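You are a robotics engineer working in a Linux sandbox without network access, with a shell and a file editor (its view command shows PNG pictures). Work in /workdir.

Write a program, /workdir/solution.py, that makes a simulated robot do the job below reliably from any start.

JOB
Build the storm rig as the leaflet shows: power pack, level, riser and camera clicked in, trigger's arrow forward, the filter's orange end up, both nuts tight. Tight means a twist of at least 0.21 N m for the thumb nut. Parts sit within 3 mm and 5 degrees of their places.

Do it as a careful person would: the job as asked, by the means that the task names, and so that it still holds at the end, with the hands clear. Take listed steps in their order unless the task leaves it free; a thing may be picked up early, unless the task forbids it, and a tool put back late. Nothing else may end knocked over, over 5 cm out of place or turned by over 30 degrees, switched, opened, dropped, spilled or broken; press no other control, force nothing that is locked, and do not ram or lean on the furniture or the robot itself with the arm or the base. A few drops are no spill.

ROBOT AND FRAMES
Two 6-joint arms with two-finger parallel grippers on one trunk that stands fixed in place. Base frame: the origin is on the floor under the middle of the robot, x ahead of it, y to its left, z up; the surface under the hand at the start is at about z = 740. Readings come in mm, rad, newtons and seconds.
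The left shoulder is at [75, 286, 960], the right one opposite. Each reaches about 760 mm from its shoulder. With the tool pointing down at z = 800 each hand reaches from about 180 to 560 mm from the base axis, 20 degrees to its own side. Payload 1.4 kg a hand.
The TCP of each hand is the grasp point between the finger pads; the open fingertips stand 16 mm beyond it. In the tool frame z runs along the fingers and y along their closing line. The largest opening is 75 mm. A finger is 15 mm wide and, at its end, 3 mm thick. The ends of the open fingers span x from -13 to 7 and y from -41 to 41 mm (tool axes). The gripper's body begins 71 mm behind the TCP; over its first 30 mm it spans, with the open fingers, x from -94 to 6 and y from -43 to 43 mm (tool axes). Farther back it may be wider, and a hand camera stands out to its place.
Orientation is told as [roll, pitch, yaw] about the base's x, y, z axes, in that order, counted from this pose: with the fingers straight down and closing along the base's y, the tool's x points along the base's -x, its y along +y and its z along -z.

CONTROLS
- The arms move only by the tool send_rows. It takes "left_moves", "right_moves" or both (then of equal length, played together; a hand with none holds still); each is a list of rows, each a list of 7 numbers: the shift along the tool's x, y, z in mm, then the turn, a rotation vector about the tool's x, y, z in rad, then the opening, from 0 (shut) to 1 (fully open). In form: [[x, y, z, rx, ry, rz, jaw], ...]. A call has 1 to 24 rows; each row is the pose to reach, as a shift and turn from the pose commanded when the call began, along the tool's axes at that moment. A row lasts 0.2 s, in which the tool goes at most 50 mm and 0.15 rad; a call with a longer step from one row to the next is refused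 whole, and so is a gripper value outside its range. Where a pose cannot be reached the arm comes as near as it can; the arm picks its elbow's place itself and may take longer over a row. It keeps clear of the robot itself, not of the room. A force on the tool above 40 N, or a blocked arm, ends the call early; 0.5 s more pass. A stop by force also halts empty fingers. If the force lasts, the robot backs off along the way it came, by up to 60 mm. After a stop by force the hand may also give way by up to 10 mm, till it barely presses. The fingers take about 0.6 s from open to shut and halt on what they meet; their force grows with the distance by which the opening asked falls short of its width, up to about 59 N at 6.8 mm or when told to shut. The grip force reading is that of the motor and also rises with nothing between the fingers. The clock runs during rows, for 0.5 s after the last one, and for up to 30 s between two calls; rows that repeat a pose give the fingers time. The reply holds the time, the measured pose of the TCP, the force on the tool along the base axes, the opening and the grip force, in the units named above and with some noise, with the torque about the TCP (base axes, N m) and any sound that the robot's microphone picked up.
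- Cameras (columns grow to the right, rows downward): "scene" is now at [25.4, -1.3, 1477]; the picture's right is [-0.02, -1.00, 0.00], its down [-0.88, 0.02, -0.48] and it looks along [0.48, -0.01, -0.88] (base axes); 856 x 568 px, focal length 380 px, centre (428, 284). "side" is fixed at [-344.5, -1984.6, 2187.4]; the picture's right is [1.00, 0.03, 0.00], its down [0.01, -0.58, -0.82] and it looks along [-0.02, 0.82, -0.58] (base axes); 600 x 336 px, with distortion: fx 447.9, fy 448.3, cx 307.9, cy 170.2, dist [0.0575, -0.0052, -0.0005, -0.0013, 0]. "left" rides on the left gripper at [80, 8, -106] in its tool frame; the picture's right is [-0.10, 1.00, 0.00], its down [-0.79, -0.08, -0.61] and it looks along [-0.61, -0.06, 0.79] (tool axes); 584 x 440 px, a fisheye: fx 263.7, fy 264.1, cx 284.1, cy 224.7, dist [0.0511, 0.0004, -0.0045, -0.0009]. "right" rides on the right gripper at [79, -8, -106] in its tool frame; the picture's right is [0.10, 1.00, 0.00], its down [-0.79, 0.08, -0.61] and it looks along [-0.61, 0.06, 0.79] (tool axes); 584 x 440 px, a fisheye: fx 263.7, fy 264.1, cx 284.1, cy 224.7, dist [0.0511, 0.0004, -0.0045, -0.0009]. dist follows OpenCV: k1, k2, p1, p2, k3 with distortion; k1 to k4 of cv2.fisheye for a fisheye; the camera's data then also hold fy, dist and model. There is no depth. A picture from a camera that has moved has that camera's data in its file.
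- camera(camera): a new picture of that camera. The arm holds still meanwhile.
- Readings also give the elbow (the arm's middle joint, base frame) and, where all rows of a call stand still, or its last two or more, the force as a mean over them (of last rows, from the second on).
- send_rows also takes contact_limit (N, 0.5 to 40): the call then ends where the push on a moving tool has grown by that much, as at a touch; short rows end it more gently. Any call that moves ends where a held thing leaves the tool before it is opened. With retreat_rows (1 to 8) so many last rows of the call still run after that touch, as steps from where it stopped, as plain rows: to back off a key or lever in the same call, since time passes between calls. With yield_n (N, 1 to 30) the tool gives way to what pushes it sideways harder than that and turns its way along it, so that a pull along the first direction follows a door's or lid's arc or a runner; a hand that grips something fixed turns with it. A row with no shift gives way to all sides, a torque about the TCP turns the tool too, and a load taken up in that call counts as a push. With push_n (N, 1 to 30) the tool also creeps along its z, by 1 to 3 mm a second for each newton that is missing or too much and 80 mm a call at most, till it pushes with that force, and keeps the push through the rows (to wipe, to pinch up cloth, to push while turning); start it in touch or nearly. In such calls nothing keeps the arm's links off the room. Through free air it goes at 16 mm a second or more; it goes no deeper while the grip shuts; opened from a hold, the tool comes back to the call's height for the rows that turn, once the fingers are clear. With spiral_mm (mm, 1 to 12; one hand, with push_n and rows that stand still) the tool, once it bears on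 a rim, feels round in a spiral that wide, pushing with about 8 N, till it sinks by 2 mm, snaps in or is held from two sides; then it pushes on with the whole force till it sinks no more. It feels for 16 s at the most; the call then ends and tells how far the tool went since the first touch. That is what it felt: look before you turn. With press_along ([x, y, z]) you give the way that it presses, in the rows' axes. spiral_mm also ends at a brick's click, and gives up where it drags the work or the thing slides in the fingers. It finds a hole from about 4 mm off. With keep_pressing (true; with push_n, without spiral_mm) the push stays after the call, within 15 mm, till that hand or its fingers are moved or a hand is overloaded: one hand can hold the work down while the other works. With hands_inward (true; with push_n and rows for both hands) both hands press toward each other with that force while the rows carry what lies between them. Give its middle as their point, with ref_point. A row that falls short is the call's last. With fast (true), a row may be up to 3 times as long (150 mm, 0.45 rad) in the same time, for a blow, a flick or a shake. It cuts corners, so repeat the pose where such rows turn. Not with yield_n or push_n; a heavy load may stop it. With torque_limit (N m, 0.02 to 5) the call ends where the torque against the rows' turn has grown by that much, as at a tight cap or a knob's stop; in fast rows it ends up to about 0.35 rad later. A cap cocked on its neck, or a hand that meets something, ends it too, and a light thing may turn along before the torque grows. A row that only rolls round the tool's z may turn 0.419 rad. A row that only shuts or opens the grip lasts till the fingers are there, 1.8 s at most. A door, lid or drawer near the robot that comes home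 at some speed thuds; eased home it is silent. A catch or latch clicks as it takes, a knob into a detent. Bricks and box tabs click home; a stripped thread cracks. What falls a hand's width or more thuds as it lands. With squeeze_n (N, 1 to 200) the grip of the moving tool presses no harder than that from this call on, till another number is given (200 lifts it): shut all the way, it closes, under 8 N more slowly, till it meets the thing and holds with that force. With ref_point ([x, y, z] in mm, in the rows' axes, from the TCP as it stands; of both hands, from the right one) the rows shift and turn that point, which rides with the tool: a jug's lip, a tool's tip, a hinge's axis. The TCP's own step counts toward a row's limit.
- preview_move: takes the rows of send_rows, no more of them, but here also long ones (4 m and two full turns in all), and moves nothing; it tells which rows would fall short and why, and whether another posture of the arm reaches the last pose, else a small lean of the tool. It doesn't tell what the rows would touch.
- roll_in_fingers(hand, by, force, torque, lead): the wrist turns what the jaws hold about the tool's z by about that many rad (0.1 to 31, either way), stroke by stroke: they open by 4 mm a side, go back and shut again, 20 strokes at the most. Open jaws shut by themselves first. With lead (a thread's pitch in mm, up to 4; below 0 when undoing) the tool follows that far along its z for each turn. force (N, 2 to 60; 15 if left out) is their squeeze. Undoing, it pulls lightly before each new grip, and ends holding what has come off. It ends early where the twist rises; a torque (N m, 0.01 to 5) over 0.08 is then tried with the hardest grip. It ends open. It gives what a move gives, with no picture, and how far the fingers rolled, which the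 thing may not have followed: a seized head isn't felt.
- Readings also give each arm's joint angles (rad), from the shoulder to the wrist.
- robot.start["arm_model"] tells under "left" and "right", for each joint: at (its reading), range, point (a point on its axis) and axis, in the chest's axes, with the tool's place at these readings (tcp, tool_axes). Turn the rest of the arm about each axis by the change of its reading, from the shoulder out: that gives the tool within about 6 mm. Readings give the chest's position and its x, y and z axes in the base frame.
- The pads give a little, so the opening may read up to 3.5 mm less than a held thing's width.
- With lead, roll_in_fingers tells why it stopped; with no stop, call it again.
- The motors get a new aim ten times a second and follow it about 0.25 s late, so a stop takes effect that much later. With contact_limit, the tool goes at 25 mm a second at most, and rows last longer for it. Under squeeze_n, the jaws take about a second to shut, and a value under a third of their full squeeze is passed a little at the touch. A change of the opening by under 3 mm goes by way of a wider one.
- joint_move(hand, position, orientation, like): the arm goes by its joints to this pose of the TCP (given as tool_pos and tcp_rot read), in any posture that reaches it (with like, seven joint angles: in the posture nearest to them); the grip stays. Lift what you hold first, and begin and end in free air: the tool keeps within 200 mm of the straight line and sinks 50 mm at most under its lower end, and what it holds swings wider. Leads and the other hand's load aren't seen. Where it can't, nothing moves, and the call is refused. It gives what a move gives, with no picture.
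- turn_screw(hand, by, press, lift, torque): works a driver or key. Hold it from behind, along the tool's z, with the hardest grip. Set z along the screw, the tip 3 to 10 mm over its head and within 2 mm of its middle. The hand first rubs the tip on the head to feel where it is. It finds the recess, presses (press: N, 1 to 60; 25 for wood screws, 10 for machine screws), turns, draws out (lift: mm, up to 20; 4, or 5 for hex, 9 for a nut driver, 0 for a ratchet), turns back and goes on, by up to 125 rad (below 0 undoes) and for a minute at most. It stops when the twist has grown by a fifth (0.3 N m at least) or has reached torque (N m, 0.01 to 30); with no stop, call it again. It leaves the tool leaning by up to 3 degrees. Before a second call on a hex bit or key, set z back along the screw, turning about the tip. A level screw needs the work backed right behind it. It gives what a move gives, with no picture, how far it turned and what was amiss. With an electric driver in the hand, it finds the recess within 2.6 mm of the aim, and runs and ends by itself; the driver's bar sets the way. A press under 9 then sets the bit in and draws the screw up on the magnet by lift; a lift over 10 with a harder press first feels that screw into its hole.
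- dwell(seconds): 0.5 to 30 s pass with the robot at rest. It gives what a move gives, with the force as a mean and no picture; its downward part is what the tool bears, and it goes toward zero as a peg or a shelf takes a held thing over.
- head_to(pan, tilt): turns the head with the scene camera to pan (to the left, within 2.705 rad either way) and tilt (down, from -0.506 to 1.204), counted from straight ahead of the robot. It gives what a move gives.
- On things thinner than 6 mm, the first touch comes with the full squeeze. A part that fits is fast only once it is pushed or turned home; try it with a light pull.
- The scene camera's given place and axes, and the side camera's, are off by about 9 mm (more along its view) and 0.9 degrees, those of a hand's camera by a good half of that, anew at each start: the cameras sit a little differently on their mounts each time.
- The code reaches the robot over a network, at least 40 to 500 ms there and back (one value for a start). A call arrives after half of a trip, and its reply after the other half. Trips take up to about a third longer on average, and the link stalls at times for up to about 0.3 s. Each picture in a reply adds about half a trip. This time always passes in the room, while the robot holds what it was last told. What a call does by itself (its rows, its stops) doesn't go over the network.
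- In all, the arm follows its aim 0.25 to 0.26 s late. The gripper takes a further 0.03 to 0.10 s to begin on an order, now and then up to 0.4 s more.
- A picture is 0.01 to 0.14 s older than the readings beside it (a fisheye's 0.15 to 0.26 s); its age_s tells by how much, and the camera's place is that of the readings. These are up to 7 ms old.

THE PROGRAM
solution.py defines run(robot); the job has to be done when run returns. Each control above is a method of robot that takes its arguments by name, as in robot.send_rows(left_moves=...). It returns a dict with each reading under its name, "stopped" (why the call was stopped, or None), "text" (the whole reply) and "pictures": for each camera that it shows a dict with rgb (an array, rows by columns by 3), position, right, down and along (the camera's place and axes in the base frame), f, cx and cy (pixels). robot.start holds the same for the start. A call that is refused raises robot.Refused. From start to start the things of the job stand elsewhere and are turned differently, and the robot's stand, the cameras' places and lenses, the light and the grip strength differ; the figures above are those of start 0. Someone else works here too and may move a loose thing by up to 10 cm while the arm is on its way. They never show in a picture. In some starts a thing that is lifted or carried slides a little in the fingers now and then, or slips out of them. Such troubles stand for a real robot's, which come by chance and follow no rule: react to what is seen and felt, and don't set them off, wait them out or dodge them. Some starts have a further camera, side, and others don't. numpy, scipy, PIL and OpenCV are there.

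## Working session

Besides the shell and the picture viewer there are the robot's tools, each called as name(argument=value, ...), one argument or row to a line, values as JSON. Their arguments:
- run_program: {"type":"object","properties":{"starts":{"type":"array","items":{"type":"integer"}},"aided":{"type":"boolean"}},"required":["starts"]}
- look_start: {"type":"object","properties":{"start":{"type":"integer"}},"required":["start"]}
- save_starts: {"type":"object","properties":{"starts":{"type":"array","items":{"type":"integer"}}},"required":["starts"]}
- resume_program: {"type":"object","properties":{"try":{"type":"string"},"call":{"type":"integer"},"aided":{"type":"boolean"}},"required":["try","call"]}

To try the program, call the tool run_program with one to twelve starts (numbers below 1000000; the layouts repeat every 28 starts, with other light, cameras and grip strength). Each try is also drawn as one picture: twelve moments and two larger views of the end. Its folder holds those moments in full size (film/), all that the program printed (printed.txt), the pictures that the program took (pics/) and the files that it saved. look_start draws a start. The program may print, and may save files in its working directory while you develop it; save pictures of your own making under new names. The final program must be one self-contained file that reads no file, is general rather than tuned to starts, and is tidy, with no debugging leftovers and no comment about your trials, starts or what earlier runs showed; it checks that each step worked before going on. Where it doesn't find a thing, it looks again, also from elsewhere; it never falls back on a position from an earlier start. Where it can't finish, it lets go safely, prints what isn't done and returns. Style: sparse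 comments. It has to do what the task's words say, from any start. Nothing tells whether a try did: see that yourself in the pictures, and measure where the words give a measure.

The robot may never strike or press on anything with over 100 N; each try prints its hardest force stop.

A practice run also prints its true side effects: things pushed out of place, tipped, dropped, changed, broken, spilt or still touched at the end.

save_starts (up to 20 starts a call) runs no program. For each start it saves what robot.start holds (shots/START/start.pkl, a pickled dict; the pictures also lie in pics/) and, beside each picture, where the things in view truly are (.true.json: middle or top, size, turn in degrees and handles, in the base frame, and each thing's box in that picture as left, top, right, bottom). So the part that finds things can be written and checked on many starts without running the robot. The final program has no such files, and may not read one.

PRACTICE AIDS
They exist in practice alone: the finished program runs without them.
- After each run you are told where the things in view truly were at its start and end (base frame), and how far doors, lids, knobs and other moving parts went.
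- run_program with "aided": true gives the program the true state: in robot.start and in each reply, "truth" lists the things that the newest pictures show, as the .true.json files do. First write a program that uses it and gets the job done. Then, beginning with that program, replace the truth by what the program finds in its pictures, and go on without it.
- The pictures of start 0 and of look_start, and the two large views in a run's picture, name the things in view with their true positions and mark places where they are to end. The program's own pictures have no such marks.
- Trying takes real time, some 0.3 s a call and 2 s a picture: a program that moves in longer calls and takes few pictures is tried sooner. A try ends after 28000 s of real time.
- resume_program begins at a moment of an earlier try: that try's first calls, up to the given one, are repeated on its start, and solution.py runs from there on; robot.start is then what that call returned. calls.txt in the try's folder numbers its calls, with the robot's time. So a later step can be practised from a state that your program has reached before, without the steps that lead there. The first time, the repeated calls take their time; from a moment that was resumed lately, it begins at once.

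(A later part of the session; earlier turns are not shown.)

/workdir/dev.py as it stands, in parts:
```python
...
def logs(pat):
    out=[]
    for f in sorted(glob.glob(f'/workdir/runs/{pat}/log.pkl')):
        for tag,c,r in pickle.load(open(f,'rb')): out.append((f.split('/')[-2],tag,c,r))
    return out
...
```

View /workdir/start0/pics/000_scene.png

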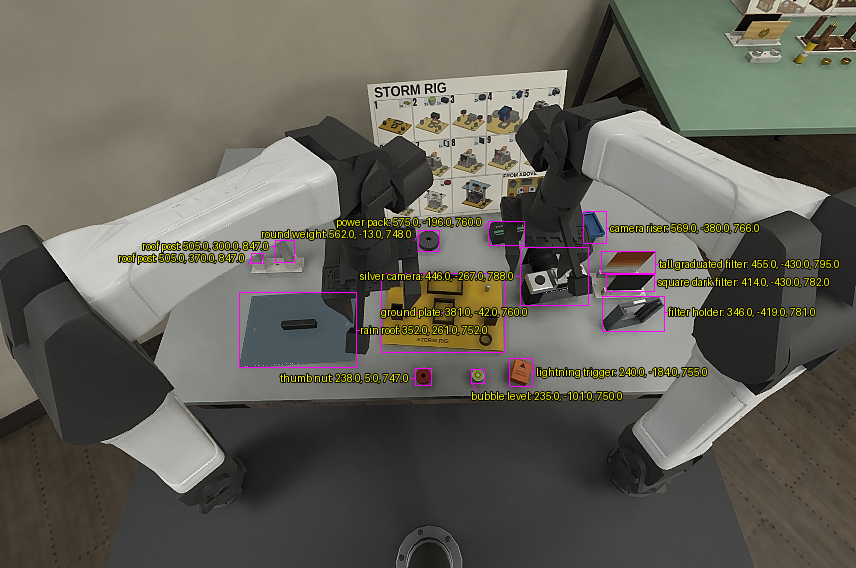

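```bash
cd /workdir && cat solution.py | tail -70; cat tmp/h.py; cat tmp/a.py; python tmp/a.py | head -60
```

```text
            p,R=s.cmd.get(h) or s.pose(h); part=poses[i:i+24]
            rows=[[*(R.T@(a-p)).tolist(),*Rot.from_matrix(R.T@B).as_rotvec().tolist(),s.jaw[h]] for a,B in part]
            s.r=s.robot.send_rows(**{h+'_moves':rows},**kw)
            s.cmd[h]=part[-1]
            if s.r['stopped'] or np.linalg.norm(s.pose(h)[0]-part[-1][0])>8: print('off',h,s.r['stopped'],s.pose(h)[0]-part[-1][0],len(part),{k:v for k,v in s.r.items() if 'short' in k or 'joint ang' in k}); s.cmd[h]=None; return
    def line(s,h,way,step=40,**kw):
        p,R=s.cmd.get(h) or s.pose(h); out=[]
        for a,B in way:
            rv=Rot.from_matrix(R.T@B).as_rotvec(); n=int(max(np.linalg.norm(a-p)/step,np.linalg.norm(rv)/.13))+1
            out+=[(p+(a-p)*k/n,R@Rot.from_rotvec(rv*k/n).as_matrix()) for k in range(1,n+1)]; p,R=a,B
        s.rows(h,out,**kw)
    def shot(s,c,tag=''):
        r=s.robot.camera(camera=c); s.log.append((tag,c,{**s.r,**r})); return r['pictures'][c]
    def save(s): pickle.dump(s.log,open('log.pkl','wb'))
def boxes(truth):
    return [(np.array(t['centre']),Rz(np.radians(t['yaw'])),np.array(t['size'])/2) for t in truth if t['name']!='leaflet']
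SPH=np.array([[-3,38,8,10],[-3,-38,8,10],[-10,40,-25,18],[-10,-40,-25,18],[-20,40,-60,28],[-20,-40,-60,28],[-65,25,-85,32],[-65,-25,-85,32],[-44,0,-125,36],[80,0,-106,24],[40,0,-106,18]],float)
def clear(h,p,R,B):
    q,m=ik(h,p,R)
    if m<.08: return -1
    J=fk(h,q)[2]; C=[p+SPH[:,:3]@R.T]; r=[SPH[:,3]]
    for a,b in ((J[1],J[2]),(J[2],J[3])): C.append(np.linspace(a,b,6)); r.append(np.full(6,42.))
    C=np.vstack(C); r=np.hstack(r); d=(C[:,2]-740-r).min()
    for c,A,hs in B: d=min(d,(np.linalg.norm(np.maximum(np.abs((C-c)@A)-hs,0),axis=1)-r).min())
    return d
def jpath(h,q0,q1):
    for n in range(2,200):
        P=[fk(h,q0+(q1-q0)*k/n)[:2] for k in range(n+1)]
        if all(np.linalg.norm(a[0]-b[0])<46 and Rot.from_matrix(a[1].T@b[1]).magnitude()<.14 for a,b in zip(P,P[1:])): return P[1:]
def selfok(h,p,R):
    c=p+R@[80,0,-106]
    return np.hypot(c[0]-60,c[1]+300*SG[h])>150 and np.hypot(p[0]-60,p[1]+300*SG[h])>190
def go(s,h,p,R,B,rng,m=14):
    q0=ik(h,*(s.cmd.get(h) or s.pose(h)))[0]; q1=ik(h,p,R)[0]
    for k in range(30):
        qs=[q0,q1] if k==0 else [q0,(q0+q1)/2+rng.normal(size=6)*.15+[0,-.3,-.1,0,0,0],q1]
        P=[x for a,b in zip(qs,qs[1:]) for x in jpath(h,a,b)]
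        if all(clear(h,*x,B)>m and selfok(h,*x) for x in P): s.rows(h,P); return True
def run(robot):
    s=H(robot); T=robot.start['truth']; B=boxes(T); rng=np.random.default_rng(int(T[0]['centre'][0]))
    B.append((np.array([900,-100,900]),np.eye(3),np.array([900-T[0]['centre'][0]-230,330,200])))
    park={'left':([170,480,980],[0,0,0.9]),'right':([170,-480,980],[0,0,-0.9])}
    def parkit(h): s.r=robot.joint_move(hand=h,position=park[h][0],orientation=park[h][1]); s.cmd[h]=None
    parkit('left');parkit('right'); s.shot('scene','scene')
    for h in ('right','left'):
        o=np.array([60,-300*SG[h]])
        todo=[('ground plate',0)]*16
        if h=='left': todo+=[('rain roof',0)]*4+[('round weight',0),('round weight',1)]*2+[('roof post',k) for k in (0,1,2,3,0,1)]
        else: todo+=[('tall graduated filter',0)]*4
        for name,k in todo:
            ts=[t for t in T if t['name']==name]; t=ts[k%len(ts)]; c=np.array(t['centre']); az=np.arctan2(*(c[:2]-o)[::-1])
            if name=='roof post': c[2]=930 if k<2 else 770
            for n in range(150):
                R=rot_of([0,0,az])@Ry(rng.uniform(-.1,1.0))@Rx(rng.uniform(-.3,.3))@Rz(rng.uniform(-1.5,1.5)*(n<75)+rng.normal()*.2)
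                d=rng.uniform(60,220) if name in('ground plate','rain roof') else rng.uniform(35,60+n)
                p=c-R@[rng.uniform(-10,10),rng.uniform(-30,30),d]
                if clear(h,p,R,B)>22 and selfok(h,p,R) and go(s,h,p,R,B,rng): s.shot(h,name); break
        p,R=np.array([300,-300*SG[h],970.]),rot_of([0,0,0])
        go(s,h,p,R,B,rng)
        if h=='left': go(s,h,np.array([330,150,960.]),R,B,rng)
        for j in (1,.7,.4,.2,0):
            s.jaw[h]=j; s.rows(h,[s.cmd[h]]*4); s.shot(h,'jaw')
        s.jaw[h]=1; s.rows(h,[s.cmd[h]]*2)
        parkit(h)
    for yaw,j in ((0,1),(-1.1,1),(-1.1,0),(.9,1)):
        s.jaw['right']=j
        go(s,'right',np.array([330,-110,930.]),rot_of([0,0,yaw]),B,rng); s.rows('right',[s.cmd['right']]*3)
        go(s,'left',np.array([330,60,1010.]),rot_of([0,-1.35,-1.45]),B,rng)
        s.shot('left','gripper'); s.shot('scene','gripper')
    s.save()
import sys; sys.path.insert(0,'.')
from vis import *
name=sys.argv[1]; span=float(sys.argv[2]); n=int(sys.argv[3]); sel=eval(sys.argv[4]) if len(sys.argv)>4 else None
ims=[]
for i,(run,tag,c,r) in enumerate([l for l in logs('007*') if l[1]==name]):
    if sel and i not in sel: continue
    t=min((t for t in r['truth'] if t['name']==name),key=lambda t:t['centre'][1],default=None)
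    if t is None: continue
    im=virtual(r['pictures'][c],np.array(t['centre']),span,n)
    im=(255*(im/255.)**.7).astype(np.uint8)
    cv2.putText(im,str(i),(3,16),0,.6,(255,0,255),2); ims.append(im)
sheet(ims,int(sys.argv[5]) if len(sys.argv)>5 else 4)
import pickle, json, glob, numpy as np, cv2
from PIL import Image
for s in range(28):
    st=pickle.load(open(f'shots/{s}/start.pkl','rb'))
    T={}
    for f in sorted(glob.glob(f'shots/{s}/pics/*.true.json')):
        for t in json.load(open(f))['things']:
            T[(t['name'],tuple(t['centre']))]=t
    print('---',s, st['left_tool_pos'], st['right_tool_pos'], st['chest position'], st['head pan, tilt'], list(st['pictures'].keys()))
    print('; '.join(f"{k[0]} {[int(c) for c in k[1]]} y{t['yaw']:.0f}"+(f" t{t['tilt']}" if t['tilt'] else '') for k,t in sorted(T.items())))
--- 0 [264.1, 66.5, 994.3] [347.4, -186.7, 958.4] [-0.2, 0.1, 959.8] [-0.019, 1.068] ['scene', 'right', 'left', 'side']
bubble level [235, -101, 750] y-37; camera riser [569, -380, 766] y99; filter holder [346, -419, 781] y-78; ground plate [381, -42, 760] y-95; lightning trigger [240, -184, 755] y68; power pack [575, -196, 760] y-81; rain roof [352, 261, 752] y-88; roof post [505, 300, 847] y-90; roof post [505, 370, 847] y-90; round weight [562, -13, 748] y179; round weight [693, 200, 748] y-71; silver camera [446, -267, 788] y100; square dark filter [414, -430, 782] y-90 t2; tall graduated filter [455, -430, 795] y-90 t2; thumb nut [238, 5, 747] y-110; thumb nut [501, 212, 747] y5
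--- 1 [271.6, 37.1, 978.3] [371.1, -218.9, 958.6] [-0.2, -0.1, 960.0] [-0.096, 1.134] ['scene', 'right', 'left', 'side']
bubble level [494, -5, 750] y-119; camera riser [219, -316, 766] y125; filter holder [254, -511, 781] y-28; ground plate [353, -58, 760] y-91; lightning trigger [566, -385, 755] y86; power pack [489, -217, 760] y-119; rain roof [295, 212, 752] y158; roof post [455, 250, 847] y-90; roof post [455, 320, 847] y-90; round weight [325, 385, 748] y-135; round weight [584, 238, 748] y-103; silver camera [360, -301, 788] y-91; square dark filter [364, -480, 782] y-90 t2; tall graduated filter [405, -480, 795] y-90 t2; thumb nut [200, 56, 747] y-87; thumb nut [294, -447, 747] y-77
--- 2 [272.5, 31.8, 958.2] [342.7, -254.3, 1011.5] [-0.1, 0.2, 959.9] [-0.192, 1.066] ['scene', 'right', 'left', 'side']
bubble level [316, -249, 750] y-36; camera riser [386, -382, 766] y-160; filter holder [300, -514, 781] y-95; ground plate [451, -119, 760] y-92; lightning trigger [565, -499, 755] y-53; power pack [644, -52, 760] y130; rain roof [404, 210, 752] y-60; roof post [555, 250, 847] y-90; roof post [555, 320, 847] y-90; round weight [578, 85, 748] y-102; round weight [623, 327, 748] y-108; silver camera [603, -372, 788] y-178; square dark filter [464, -480, 782] y-90 t2; tall graduated filter [505, -480, 795] y-90 t2; thumb nut [251, -42, 747] y-95; thumb nut [298, -189, 747] y-122
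--- 3 [274.5, -11.7, 958.5] [259.7, -297.4, 982.8] [0.0, 0.0, 960.0] [-0.311, 1.065] ['scene', 'right', 'left', 'side']
bubble level [584, -329, 750] y-57; camera riser [409, -438, 766] y84; filter holder [357, -552, 781] y119; ground plate [440, -218, 760] y-84; lightning trigger [566, -577, 755] y-156; power pack [604, -215, 760] y89; rain roof [374, 52, 752] y-88; roof post [555, 150, 847] y-90; roof post [555, 220, 847] y-90; round weight [523, 27, 748] y12; round weight [728, 122, 748] y169; silver camera [528, -426, 788] y5; square dark filter [464, -580, 782] y-90 t2; tall graduated filter [505, -580, 795] y-90 t2; thumb nut [292, -412, 747] y-113; thumb nut [298, -143, 747] y-142
--- 4 [324.1, 78.1, 958.8] [352.8, -177.5, 958.4] [0.1, -0.1, 959.9] [-0.141, 1.134] ['scene', 'right', 'left', 'side']
bubble level [265, -35, 750] y102; camera riser [365, -282, 766] y7; filter holder [293, -495, 781] y84; ground plate [421, -38, 760] y-91; lightning trigger [536, -469, 755] y-86; power pack [594, -152, 760] y-178; rain roof [345, 228, 752] y-162; roof post [505, 300, 847] y-90; roof post [505, 370, 847] y-90; round weight [598, 72, 748] y15; round weight [642, 254, 748] y2; silver camera [495, -298, 788] y-71; square dark filter [414, -430, 782] y-90 t2; tall graduated filter [455, -430, 795] y-90 t2; thumb nut [259, 22, 747] y-121; thumb nut [585, -39, 747] y-63
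--- 5 [273.9, -0.1, 958.7] [269.0, -362.8, 957.9] [-0.1, 0.0, 960.0] [-0.41, 1.124] ['scene', 'right', 'left', 'side']
bubble level [247, -675, 750] y-88; camera riser [378, -461, 766] y-130; filter holder [272, -530, 781] y121; ground plate [454, -249, 760] y-95; lightning trigger [308, -651, 755] y-29; power pack [277, -224, 760] y174; rain roof [353, 130, 752] y62; roof post [505, 100, 847] y-90; roof post [505, 170, 847] y-90; round weight [608, 113, 748] y-40; round weight [624, -55, 748] y-34; silver camera [516, -485, 788] y61; square dark filter [414, -630, 782] y-90 t2; tall graduated filter [455, -630, 795] y-90 t2; thumb nut [249, -162, 747] y-153; thumb nut [302, -348, 747] y137
--- 6 [354.8, 174.7, 959.4] [272.1, -449.1, 957.9] [0.2, -0.0, 960.1] [0.103, 1.012] ['scene', 'right', 'left', 'side']
bubble level [332, -119, 750] y54; camera riser [324, -351, 766] y-84; filter holder [552, -481, 781] y0; ground plate [518, -23, 760] y-115; lightning trigger [330, -255, 755] y34; power pack [593, -345, 760] y106; rain roof [413, 362, 752] y-72; roof post [555, 350, 847] y-90; roof post [555, 420, 847] y-90; round weight [669, 264, 748] y43; round weight [674, 426, 748] y68; silver camera [460, -259, 788] y9; square dark filter [464, -380, 782] y-90 t2; tall graduated filter [505, -380, 795] y-90 t2; thumb nut [324, -174, 747] y-109; thumb nut [350, -11, 747] y38
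--- 7 [267.0, 49.8, 958.8] [335.0, -256.1, 1027.1] [0.0, -0.0, 960.1] [-0.218, 1.031] ['scene', 'right', 'left', 'side']
bubble level [504, -283, 750] y36; camera riser [418, -309, 766] y-50; filter holder [352, -522, 781] y89; ground plate [456, -106, 760] y-90; lightning trigger [423, -471, 755] y146; power pack [668, -203, 760] y51; rain roof [441, 174, 752] y103; roof post [605, 250, 847] y-90; roof post [605, 320, 847] y-90; round weight [521, 352, 748] y-175; round weight [619, 13, 748] y-158; silver camera [645, -434, 788] y105; square dark filter [514, -480, 782] y-90 t2; tall graduated filter [555, -480, 795] y-90 t2; thumb nut [313, -213, 747] y112; thumb nut [625, -123, 747] y12
--- 8 [354.0, 177.2, 958.2] [345.5, -191.4, 958.2] [0.0, -0.0, 959.8] [0.049, 1.021] ['scene', 'right', 'left', 'side']
bubble level [195, -58, 750] y150; camera riser [258, -271, 766] y-44; filter holder [301, -458, 781] y-92; ground plate [355, -50, 760] y-90; lightning trigger [503, -526, 755] y-151; power pack [518, -301, 760] y100; rain roof [279, 349, 752] y-87; roof post [455, 300, 847] y-90; roof post [455, 370, 847] y-90; round weight [360, 150, 748] y81; round weight [546, 243, 748] y-28; silver camera [400, -279, 788] y26; square dark filter [364, -430, 782] y-90 t2; tall graduated filter [405, -430, 795] y-90 t2; thumb nut [217, 51, 747] y173; thumb nut [481, 42, 747] y0
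--- 9 [267.7, 60.6, 958.3] [336.4, -207.3, 958.6] [0.0, 0.2, 960.1] [-0.065, 1.011] ['scene', 'right', 'left', 'side']
bubble level [244, -90, 750] y90; camera riser [305, -271, 766] y-102; filter holder [395, -249, 781] y-62; ground plate [394, -48, 760] y-87; lightning trigger [290, -456, 755] y101; power pack [563, -9, 760] y36; rain roof [344, 285, 752] y-71; roof post [505, 300, 847] y-90; roof post [505, 370, 847] y-90; round weight [550, 181, 748] y-66; round weight [576, 73, 748] y86; silver camera [510, -285, 788] y103; square dark filter [414, -430, 782] y-90 t2; tall graduated filter [455, -430, 795] y-90 t2; thumb nut [235, -14, 747] y97; thumb nut [585, -89, 747] y78
--- 10 [274.0, 12.2, 958.5] [294.1, -297.2, 1024.1] [-0.1, -0.1, 959.9] [-0.279, 1.063] ['scene', 'right', 'left', 'side']
bubble level [258, -9, 750] y87; camera riser [318, -539, 766] y9; filter holder [591, -399, 781] y-132; ground plate [450, -172, 760] y-90; lightning trigger [637, -494, 755] y-112; power pack [599, -221, 760] y-104; rain roof [416, 103, 752] y-88; roof post [555, 200, 847] y-90; roof post [555, 270, 847] y-90; round weight [614, -18, 748] y-15; round weight [626, -125, 748] y110; silver camera [372, -394, 788] y128; square dark filter [464, -530, 782] y-90 t2; tall graduated filter [505, -530, 795] y-90 t2; thumb nut [282, -145, 747] y-145; thumb nut [310, -212, 747] y-13
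--- 11 [271.7, 39.3, 958.2] [331.1, -214.8, 958.3] [0.2, -0.0, 960.1] [-0.161, 1.072] ['scene', 'right', 'left', 'side']
bubble level [627, -244, 750] y-145; camera riser [270, -299, 766] y57; filter holder [322, -495, 781] y-55; ground plate [421, -90, 760] y-87; lightning trigger [276, -405, 755] y147; power pack [574, -88, 760] y175; rain roof [357, 314, 752] y104; roof post [505, 250, 847] y-90; roof post [505, 320, 847] y-90; round weight [474, 126, 748] y139; round weight [621, 128, 748] y-52; silver camera [408, -327, 788] y42; square dark filter [414, -480, 782] y-90 t2; tall graduated filter [455, -480, 795] y-90 t2; thumb nut [268, -133, 747] y70; thumb nut [273, 28, 747] y-113
--- 12 [270.3, 46.3, 986.4] [320.6, -290.8, 958.6] [-0.1, -0.0, 959.9] [-0.197, 1.087] ['scene', 'right', 'left', 'side']
bubble level [228, -302, 750] y53; camera riser [308, -364, 766] y115; filter holder [264, -500, 781] y108; ground plate [417, -122, 760] y-85; lightning trigger [625, -403, 755] y44; power pack [605, -158, 760] y100; rain roof [338, 182, 752] y-111; roof post [505, 200, 847] y-90; roof post [505, 270, 847] y-90; round weight [579, 44, 748] y-25; round weight [628, 241, 748] y-12; silver camera [460, -356, 788] y129; square dark filter [414, -530, 782] y-90 t2; tall graduated filter [455, -530, 795] y-90 t2; thumb nut [243, -57, 747] y-138; thumb nut [255, -181, 747] y-135
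--- 13 [274.0, -18.9, 958.3] [166.0, -535.9, 982.3] [-0.0, -0.1, 960.0] [-0.178, 1.086] ['scene', 'right', 'left', 'side']
bubble level [348, -531, 750] y-22; camera riser [307, -270, 766] y-114; filter holder [389, -455, 781] y-139; ground plate [451, -112, 760] y-91; lightning trigger [365, -369, 755] y-58; power pack [625, -363, 760] y-27; rain roof [377, 155, 752] y-10; roof post [555, 250, 847] y-90; roof post [555, 320, 847] y-90; round weight [407, 414, 748] y121; round weight [624, -47, 748] y-72; silver camera [482, -331, 788] y-102; square dark filter [464, -480, 782] y-90 t2; tall graduated filter [505, -480, 795] y-90 t2; thumb nut [281, -394, 747] y-18; thumb nut [325, -95, 747] y170
--- 14 [271.6, 38.6, 958.3] [370.5, -238.2, 958.4] [0.1, 0.1, 959.9] [-0.257, 1.094] ['scene', 'right', 'left', 'side']
bubble level [288, -250, 750] y-106; camera riser [363, -502, 766] y-120; filter holder [423, -609, 781] y-17; ground plate [456, -131, 760] y-93; lightning trigger [302, -371, 755] y46; power pack [618, -87, 760] y63; rain roof [388, 281, 752] y10; roof post [555, 200, 847] y-90; roof post [555, 270, 847] y-90; round weight [672, 289, 748] y141; round weight [727, 177, 748] y-172; silver camera [452, -387, 788] y177; square dark filter [464, -530, 782] y-90 t2; tall graduated filter [505, -530, 795] y-90 t2; thumb nut [287, -193, 747] y-179; thumb nut [404, 134, 747] y-25
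--- 15 [267.3, 54.2, 989.9] [336.2, -207.1, 958.4] [0.0, 0.2, 960.2] [-0.215, 1.066] ['scene', 'right', 'left', 'side']
bubble level [308, -113, 750] y72; camera riser [389, -529, 766] y-146; filter holder [569, -434, 781] y-40; ground plate [455, -100, 760] y-90; lightning trigger [308, -349, 755] y-61; power pack [627, 43, 760] y-164; rain roof [420, 197, 752] y106; roof post [555, 250, 847] y-90; roof post [555, 320, 847] y-90; round weight [561, 421, 748] y33; round weight [630, -148, 748] y116; silver camera [418, -356, 788] y96; square dark filter [464, -480, 782] y-90 t2; tall graduated filter [505, -480, 795] y-90 t2; thumb nut [305, -270, 747] y97; thumb nut [307, 11, 747] y-53
--- 16 [273.5, 19.6, 958.3] [283.7, -274.9, 1016.4] [0.0, 0.2, 960.0] [-0.216, 1.112] ['scene', 'right', 'left', 'side']
bubble level [230, -207, 750] y-31; camera riser [476, -364, 766] y-41; filter holder [357, -587, 781] y4; ground plate [359, -117, 760] y-90; lightning trigger [505, -459, 755] y55; power pack [514, -23, 760] y-108; rain roof [281, 266, 752] y76; roof post [455, 250, 847] y-90; roof post [455, 320, 847] y-90; round weight [448, 172, 748] y-117; round weight [506, 76, 748] y159; silver camera [304, -329, 788] y11; square dark filter [364, -480, 782] y-90 t2; tall graduated filter [405, -480, 795] y-90 t2; thumb nut [207, -136, 747] y-41; thumb nut [523, -209, 747] y64
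--- 17 [272.8, 26.4, 983.5] [317.2, -236.9, 958.1] [-0.2, -0.1, 959.9] [-0.243, 0.918] ['scene', 'right', 'left', 'side']
bubble level [408, -457, 750] y-166; camera riser [435, -566, 766] y177; filter holder [698, -578, 781] y-67; ground plate [463, -132, 760] y-98; lightning trigger [362, -385, 755] y22; power pack [654, -306, 760] y-7; rain roof [480, 274, 752] y-97; roof post [605, 200, 847] y-90; roof post [605, 270, 847] y-90; round weight [611, 63, 748] y27; round weight [656, -65, 748] y-161; silver camera [510, -372, 788] y85; square dark filter [514, -530, 782] y-90 t2; tall graduated filter [555, -530, 795] y-90 t2; thumb nut [328, -129, 747] y103; thumb nut [441, 63, 747] y176
--- 18 [323.9, 86.6, 958.4] [330.6, -217.8, 994.2] [0.0, -0.0, 960.1] [-0.222, 1.121] ['scene', 'right', 'left', 'side']
bubble level [285, 65, 750] y165; camera riser [282, -377, 766] y47; filter holder [368, -619, 781] y11; ground plate [401, -171, 760] y-67; lightning trigger [518, -430, 755] y4; power pack [604, -278, 760] y160; rain roof [355, 223, 752] y-2; roof post [505, 200, 847] y-90; roof post [505, 270, 847] y-90; round weight [603, -146, 748] y-169; round weight [612, 230, 748] y-165; silver camera [413, -415, 788] y-9; square dark filter [414, -530, 782] y-90 t2; tall graduated filter [455, -530, 795] y-90 t2; thumb nut [345, 71, 747] y-20; thumb nut [540, 65, 747] y172
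--- 19 [272.7, -16.2, 960.2] [187.0, -627.2, 959.3] [0.1, -0.0, 959.9] [-0.326, 1.201] ['scene', 'right', 'left', 'side']
bubble level [496, -277, 750] y-76; camera riser [267, -507, 766] y-107; filter holder [478, -659, 781] y-32; ground plate [324, -294, 760] y93; lightning trigger [210, -803, 755] y-42; power pack [555, -480, 760] y-128; rain roof [302, 97, 752] y-76; roof post [455, 50, 847] y-90; roof post [455, 120, 847] y-90; round weight [492, -43, 748] y-68; round weight [666, -89, 748] y-91; silver camera [398, -528, 788] y-14; square dark filter [364, -680, 782] y-90 t2; tall graduated filter [405, -680, 795] y-90 t2; thumb nut [197, -393, 747] y-2; thumb nut [564, -298, 747] y-44
--- 20 [311.3, 123.6, 958.3] [303.5, -139.7, 958.4] [-0.0, -0.1, 959.9] [-0.087, 1.059] ['scene', 'right', 'left', 'side']
bubble level [256, -158, 750] y36; camera riser [413, -225, 766] y133; filter holder [387, -513, 781] y41; ground plate [405, 0, 760] y-90; lightning trigger [624, -148, 755] y80; power pack [564, -29, 760] y48; rain roof [339, 290, 752] y-106; roof post [505, 350, 847] y-90; roof post [505, 420, 847] y-90; round weight [559, 110, 748] y173; round weight [719, 203, 748] y-7; silver camera [559, -271, 788] y169; square dark filter [414, -380, 782] y-90 t2; tall graduated filter [455, -380, 795] y-90 t2; thumb nut [242, -33, 747] y38; thumb nut [272, 85, 747] y84
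--- 21 [308.4, 368.6, 956.4] [291.8, -267.7, 958.0] [0.1, -0.2, 960.1] [-0.281, 1.178] ['scene', 'right', 'left', 'side']
bubble level [261, -340, 750] y91; camera riser [333, -334, 766] y180; filter holder [241, -569, 781] y-96; ground plate [359, -131, 760] y-92; lightning trigger [201, -315, 755] y-31; power pack [513, -67, 760] y143; rain roof [299, 221, 752] y-107; roof post [455, 200, 847] y-90; roof post [455, 270, 847] y-90; round weight [475, 55, 748] y-105; round weight [644, 190, 748] y-95; silver camera [492, -378, 788] y156; square dark filter [364, -530, 782] y-90 t2; tall graduated filter [405, -530, 795] y-90 t2; thumb nut [226, -170, 747] y111; thumb nut [236, 13, 747] y-68
--- 22 [274.5, -1.3, 958.4] [211.4, -614.4, 959.0] [0.0, -0.0, 959.9] [-0.347, 1.112] ['scene', 'right', 'left', 'side']
bubble level [570, -326, 750] y149; camera riser [544, -494, 766] y161; filter holder [544, -637, 781] y114; ground plate [427, -275, 760] y-97; lightning trigger [332, -648, 755] y-120; power pack [261, -239, 760] y-137; rain roof [331, 95, 752] y-100; roof post [505, 100, 847] y-90; roof post [505, 170, 847] y-90; round weight [506, 25, 748] y151; round weight [610, 186, 748] y135; silver camera [407, -507, 788] y15; square dark filter [414, -630, 782] y-90 t2; tall graduated filter [455, -630, 795] y-90 t2; thumb nut [293, -155, 747] y-102; thumb nut [564, -92, 747] y-103
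--- 23 [273.8, 18.5, 958.5] [295.7, -260.9, 958.4] [-0.0, 0.1, 959.9] [-0.155, 1.107] ['scene', 'right', 'left', 'side']
bubble level [264, -333, 750] y-62; camera riser [261, -235, 766] y-46; filter holder [273, -511, 781] y-104; ground plate [427, -69, 760] y-87; lightning trigger [278, -424, 755] y151; power pack [525, -356, 760] y91; rain roof [340, 265, 752] y16; roof post [505, 250, 847] y-90; roof post [505, 320, 847] y-90; round weight [593, 120, 748] y-138; round weight [595, -130, 748] y51; silver camera [399, -320, 788] y32; square dark filter [414, -480, 782] y-90 t2; tall graduated filter [455, -480, 795] y-90 t2; thumb nut [239, -136, 747] y48; thumb nut [255, -61, 747] y-8
--- 24 [263.3, 72.1, 979.2] [362.0, -276.4, 958.5] [-0.2, -0.1, 960.0] [-0.047, 1.031] ['scene', 'right', 'left', 'side']
bubble level [329, -213, 750] y72; camera riser [403, -252, 766] y41; filter holder [377, -468, 781] y-124; ground plate [419, -38, 760] y-91; lightning trigger [388, -371, 755] y-56; power pack [676, -391, 760] y-2; rain roof [381, 289, 752] y123; roof post [555, 300, 847] y-90; roof post [555, 370, 847] y-90; round weight [652, -49, 748] y64; round weight [712, 186, 748] y-24; silver camera [575, -268, 788] y35; square dark filter [464, -430, 782] y-90 t2; tall graduated filter [505, -430, 795] y-90 t2; thumb nut [313, -418, 747] y180; thumb nut [370, 121, 747] y-2
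--- 25 [285.6, 427.4, 957.5] [290.1, -164.4, 1003.7] [-0.0, -0.0, 960.1] [-0.23, 0.958] ['scene', 'right', 'left', 'side']
bubble level [242, -364, 750] y-60; camera riser [301, -334, 766] y180; filter holder [284, -440, 781] y64; ground plate [355, -122, 760] y-92; lightning trigger [500, -584, 755] y-98; power pack [516, -95, 760] y-40; rain roof [316, 189, 752] y-92; roof post [455, 250, 847] y-90; roof post [455, 320, 847] y-90; round weight [451, 426, 748] y15; round weight [566, 120, 748] y133; silver camera [504, -376, 788] y35; square dark filter [364, -480, 782] y-90 t2; tall graduated filter [405, -480, 795] y-90 t2; thumb nut [218, 4, 747] y-162; thumb nut [469, 43, 747] y-169
--- 26 [270.2, 47.9, 959.4] [358.5, -292.9, 959.1] [0.1, -0.1, 959.9] [-0.079, 0.986] ['scene', 'right', 'left', 'side']
bubble level [340, 20, 750] y4; camera riser [737, -513, 766] y-23; filter holder [592, -645, 781] y-134; ground plate [517, -157, 760] y-87; lightning trigger [377, -445, 755] y-172; power pack [370, -327, 760] y-76; rain roof [441, 216, 752] y28; roof post [605, 200, 847] y-90; roof post [605, 270, 847] y-90; round weight [443, 41, 748] y129; round weight [710, 161, 748] y112; silver camera [548, -400, 788] y-86; square dark filter [514, -530, 782] y-90 t2; tall graduated filter [555, -530, 795] y-90 t2; thumb nut [361, -188, 747] y115; thumb nut [658, -51, 747] y44
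--- 27 [271.5, 28.1, 958.6] [290.6, -267.1, 988.8] [0.1, 0.1, 960.0] [-0.168, 1.002] ['scene', 'right', 'left', 'side']
bubble level [437, -350, 750] y146; camera riser [452, -539, 766] y168; filter holder [548, -625, 781] y-34; ground plate [539, -139, 760] y-87; lightning trigger [369, -410, 755] y5; power pack [705, -255, 760] y129; rain roof [460, 241, 752] y-86; roof post [605, 200, 847] y-90; roof post [605, 270, 847] y-90; round weight [546, 71, 748] y121; round weight [717, 287, 748] y-22; silver camera [592, -367, 788] y87; square dark filter [514, -530, 782] y-90 t2; tall graduated filter [555, -530, 795] y-90 t2; thumb nut [378, -47, 747] y109; thumb nut [381, -259, 747] y101
```

```bash
cd /workdir && cat tmp/f.py; cat vis.py; ls tmp; ls runs/004_start0/pics
```

```text
import sys; sys.path.insert(0,'.')
from vis import *
import glob
tl=np.array([754.5,106.5,997]);tr=np.array([793.6,-306.3,997])
u=(tr-tl)/np.linalg.norm(tr-tl); back=np.array([-u[1],u[0],0]); up=0.5*back+np.array([0,0,.866]); a=tl-297*up
fs=sorted(glob.glob('runs/004_start0/pics/0*_right.png'))[1:]
k=0;rows=[]
for v in (225,140,60):
    row=[]
    for s in (380,295,210,125,45):
        p=load(fs[k][:-4]);k+=1
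        row.append(rect(p,a+u*(s-55)+up*(v+45),u,-up,110,110,5))
    rows.append(row[::-1])
Image.fromarray(np.vstack([np.hstack(r[:3]) for r in rows])).save('tmp/m.png')
Image.fromarray(np.vstack([np.hstack(r[3:]) for r in rows])).save('tmp/m2.png')
import numpy as np, cv2, json
from PIL import Image
def load(path):
    p=json.load(open(path+'.json')); p={k:(np.array(v) if isinstance(v,list) else v) for k,v in p.items()}
    p['rgb']=np.array(Image.open(path+'.png').convert('RGB')); return p
def project(p,X):
    X=np.asarray(X,float); d=X-p['position']; x=d@p['right'];y=d@p['down'];z=d@p['along']
    if p.get('model')=='fisheye':
        r=np.hypot(x,y)+1e-9; t=np.arctan2(r,z); k=p['dist']; t2=t*t; td=t*(1+t2*(k[0]+t2*(k[1]+t2*(k[2]+t2*k[3]))))
        return np.stack([p['cx']+p['f']*td*x/r,p['cy']+p['fy']*td*y/r],-1)
    return np.stack([p['cx']+p['f']*x/z,p['cy']+p['f']*y/z],-1)
def rect(p,o,u,v,w,h,s):
    X=o+np.arange(int(w*s))[None,:,None]/s*u+np.arange(int(h*s))[:,None,None]/s*v
    uv=project(p,X).astype(np.float32)
    return cv2.remap(p['rgb'],uv[...,0],uv[...,1],cv2.INTER_CUBIC)
import pickle,glob
def logs(pat):
    out=[]
    for f in sorted(glob.glob(f'runs/{pat}/log.pkl')):
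        for tag,c,r in pickle.load(open(f,'rb')): out.append((f.split('/')[1],tag,c,r))
    return out
def virtual(p,c,span,n=520):
    a=c-p['position']; D=np.linalg.norm(a); a/=D
    u=-p['right']+(p['right']@a)*a; u/=np.linalg.norm(u); v=np.cross(a,u)
    return rect(p,c-span/2*(u+v),u,v,span,span,n/span+1e-6)[:n,:n]
def sheet(ims,cols,name='tmp/m.png'):
    ims=list(ims)
    while len(ims)%cols: ims.append(np.zeros_like(ims[0]))
    Image.fromarray(np.vstack([np.hstack(ims[i:i+cols]) for i in range(0,len(ims),cols)])).save(name)
a.py
b.py
c.py
d.py
e.py
f.py
g.py
h.py
i.py
kin1.pkl
kin1.py
kin2.py
m.png
m1.png
m2.png
m3.png
m4.png
plate.py
relog.py
000_left.json
000_left.png
000_right.json
000_right.png
000_scene.json
000_scene.png
000_side.json
000_side.png
004_right.json
004_right.png
007_right.json
007_right.png
009_right.json
009_right.png
011_right.json
011_right.png
013_right.json
013_right.png
016_right.json
016_right.png
018_right.json
018_right.png
020_right.json
020_right.png
022_right.json
022_right.png
025_right.json
025_right.png
027_right.json
027_right.png
029_right.json
029_right.png
031_right.json
031_right.png
034_right.json
034_right.png
036_right.json
036_right.png
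```

```bash
cd /workdir && python tmp/f.py && python -c "
from PIL import Image
a=Image.open('tmp/m.png');b=Image.open('tmp/m2.png');print(a.size,b.size)"
```

```text
(1650, 1650) (1100, 1650)
```

View /workdir/tmp/m.png

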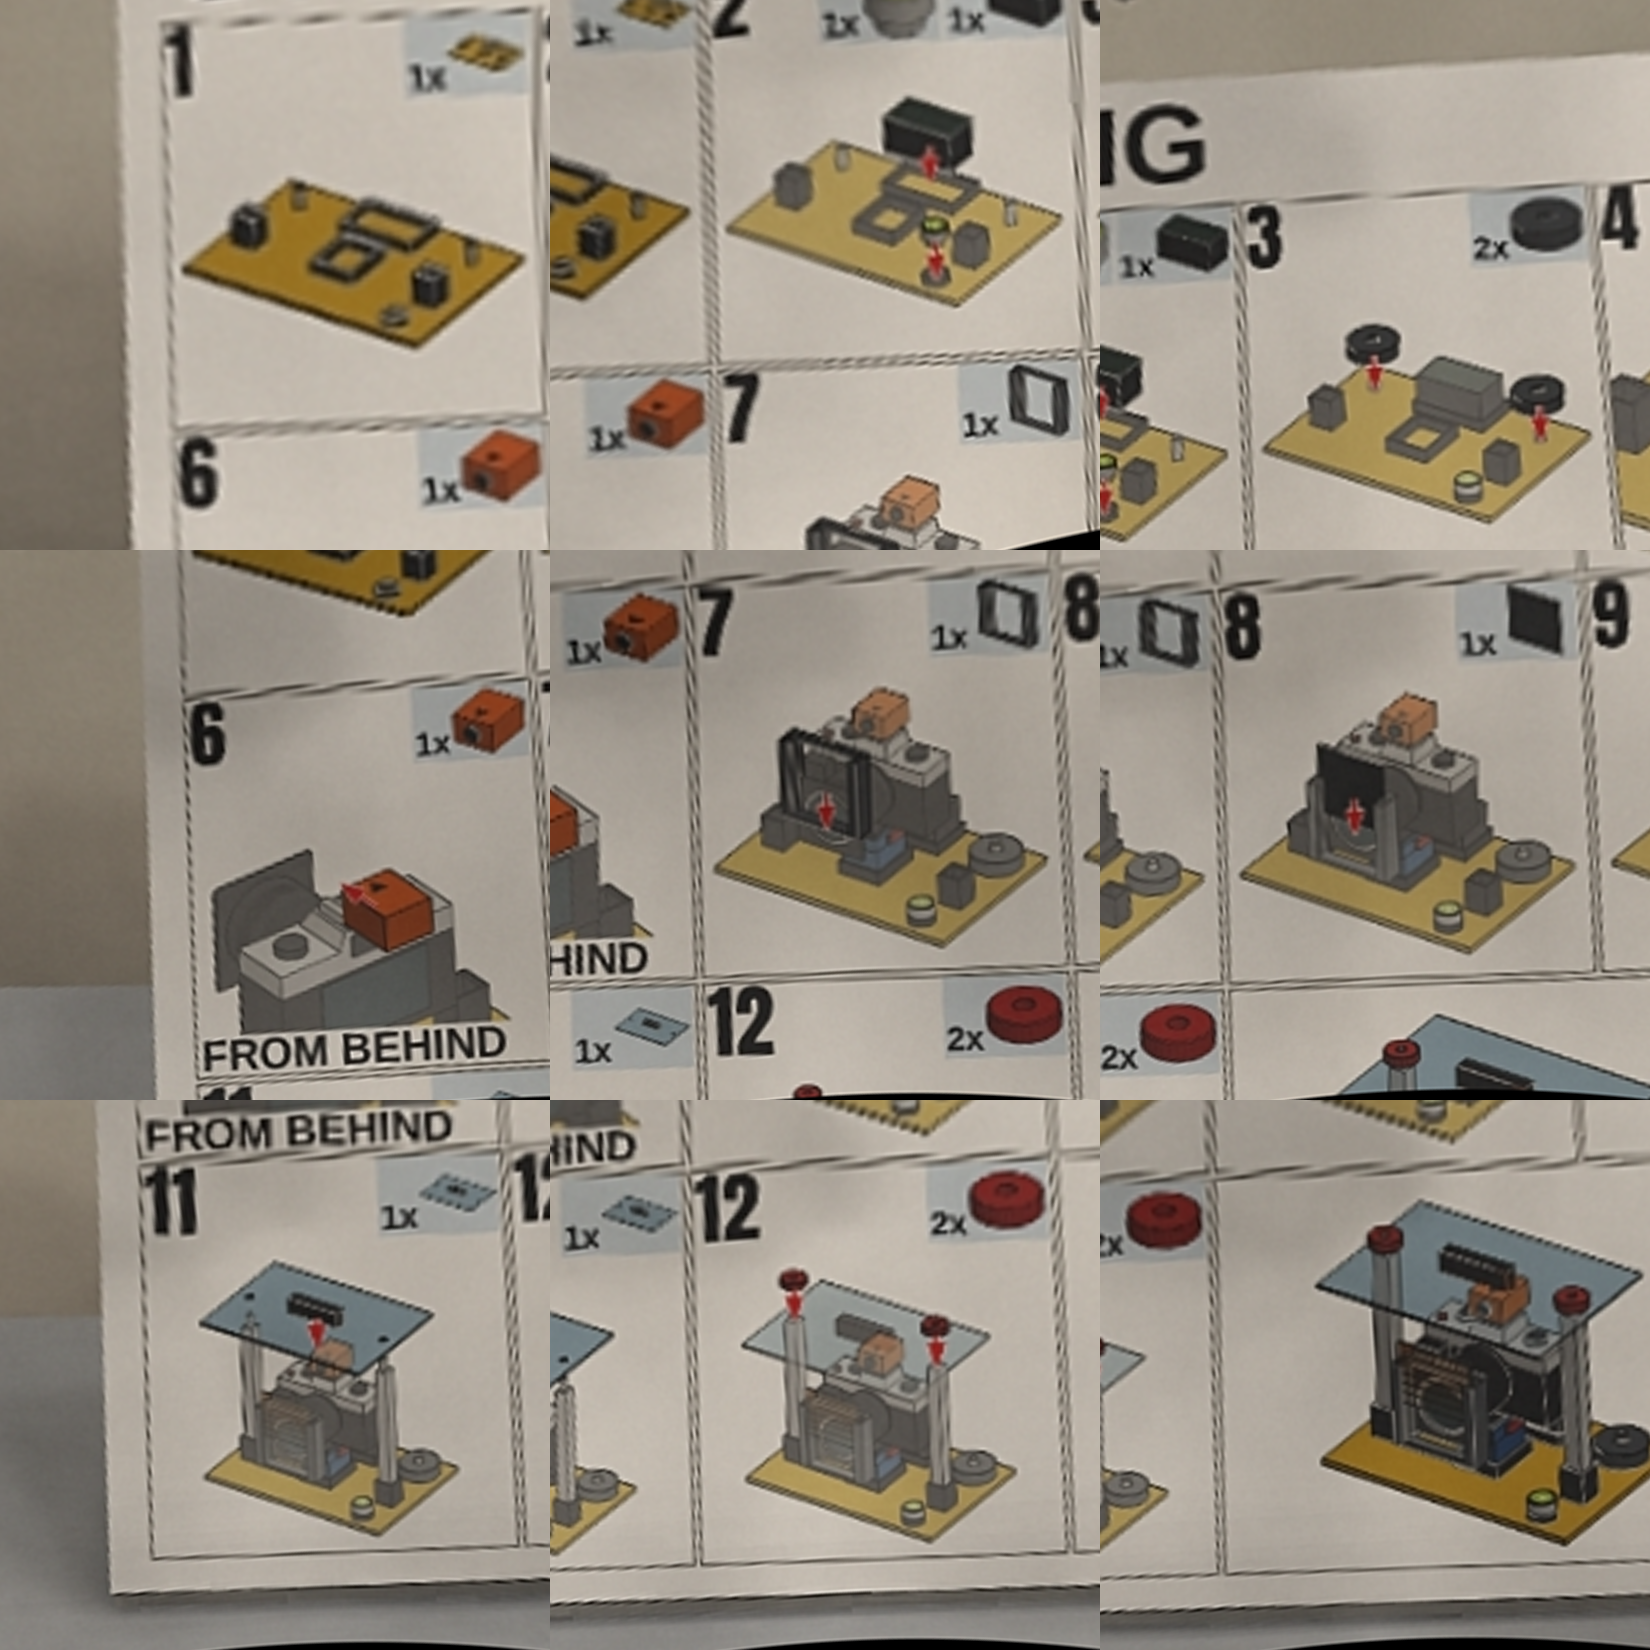

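View /workdir/tmp/m2.png

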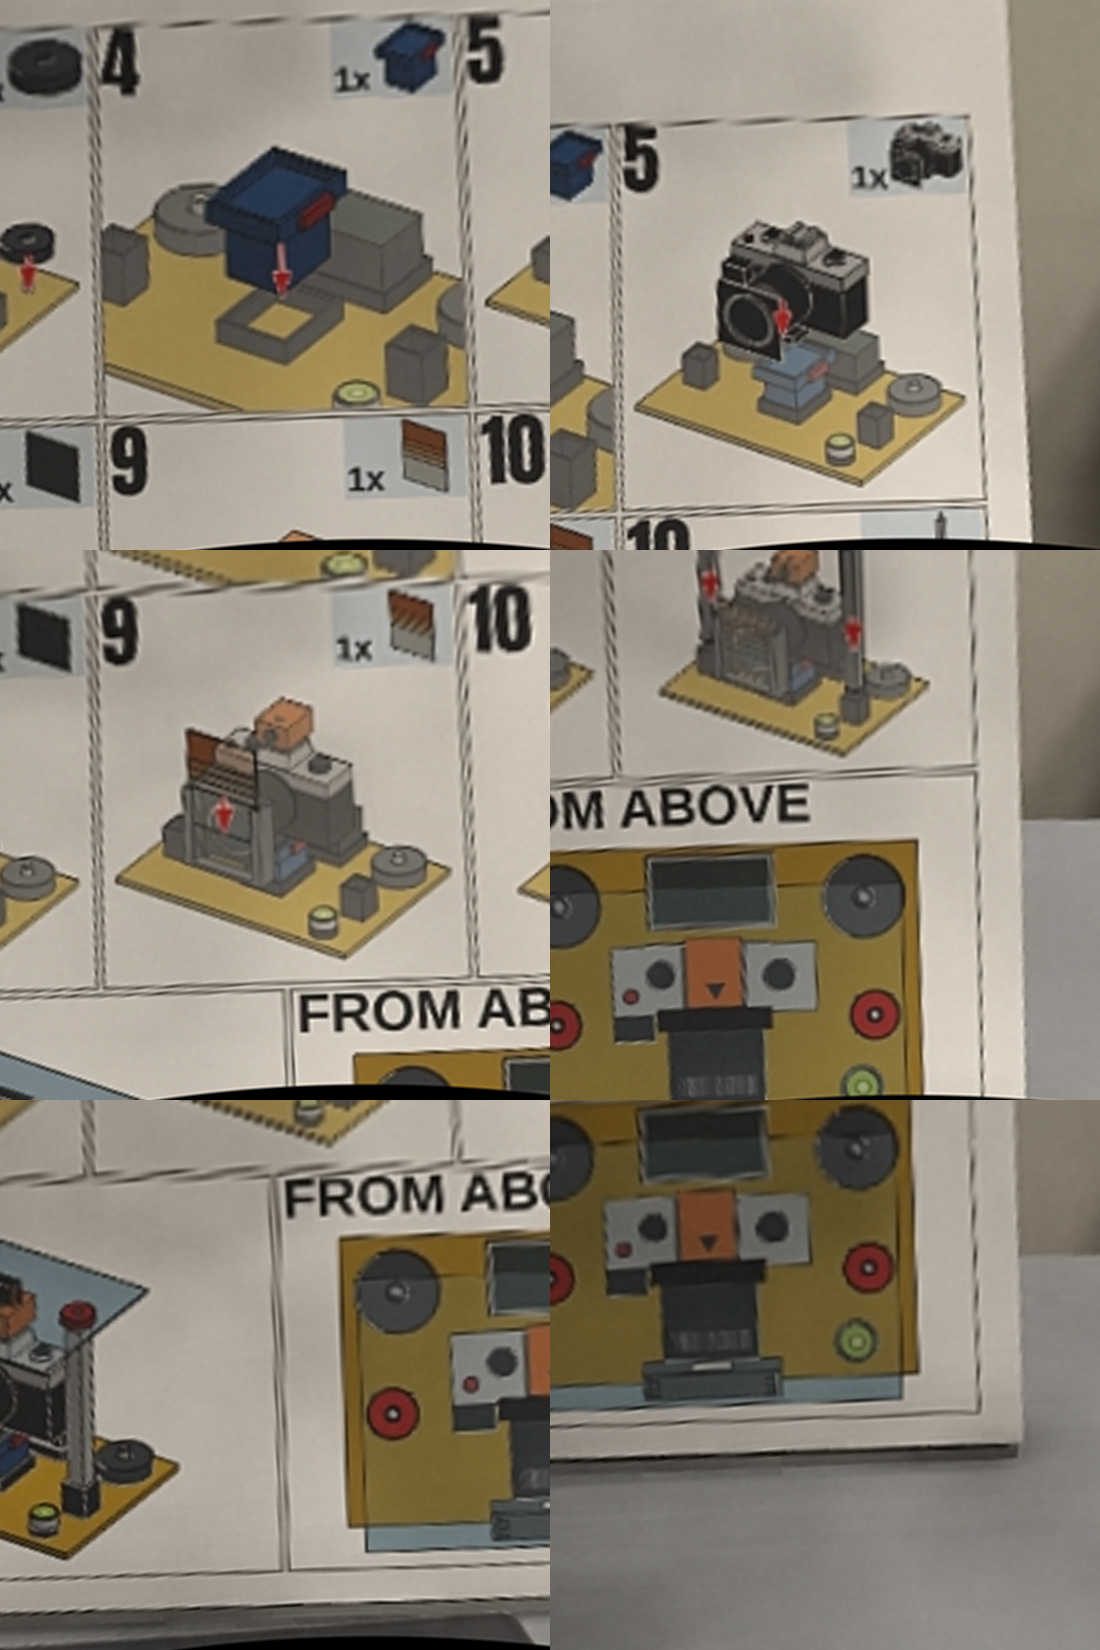

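```bash
cd /workdir && python - <<'E'
exec(open('dev.py').read())
from collections import Counter
print(Counter((l[1],l[2]) for l in logs('007*')))
print(Counter((l[1],l[2]) for l in logs('008*')))
print(Counter((l[1],l[2]) for l in logs('006*')))
E
python tmp/h.py 'silver camera' 170 400 None 4
```

```text
Counter({('ground plate', 'right'): 16, ('camera riser', 'right'): 15, ('filter holder', 'right'): 14, ('silver camera', 'right'): 13, ('lightning trigger', 'right'): 12, ('bubble level', 'right'): 5, ('thumb nut', 'right'): 4, ('square dark filter', 'right'): 3, ('power pack', 'right'): 3})
Counter({('ground plate', 'right'): 96, ('ground plate', 'left'): 52, ('jaw', 'right'): 30, ('jaw', 'left'): 30, ('rain roof', 'left'): 24, ('tall graduated filter', 'right'): 19, ('scene', 'scene'): 6, ('round weight', 'left'): 4, ('roof post', 'left'): 3})
Counter()
```

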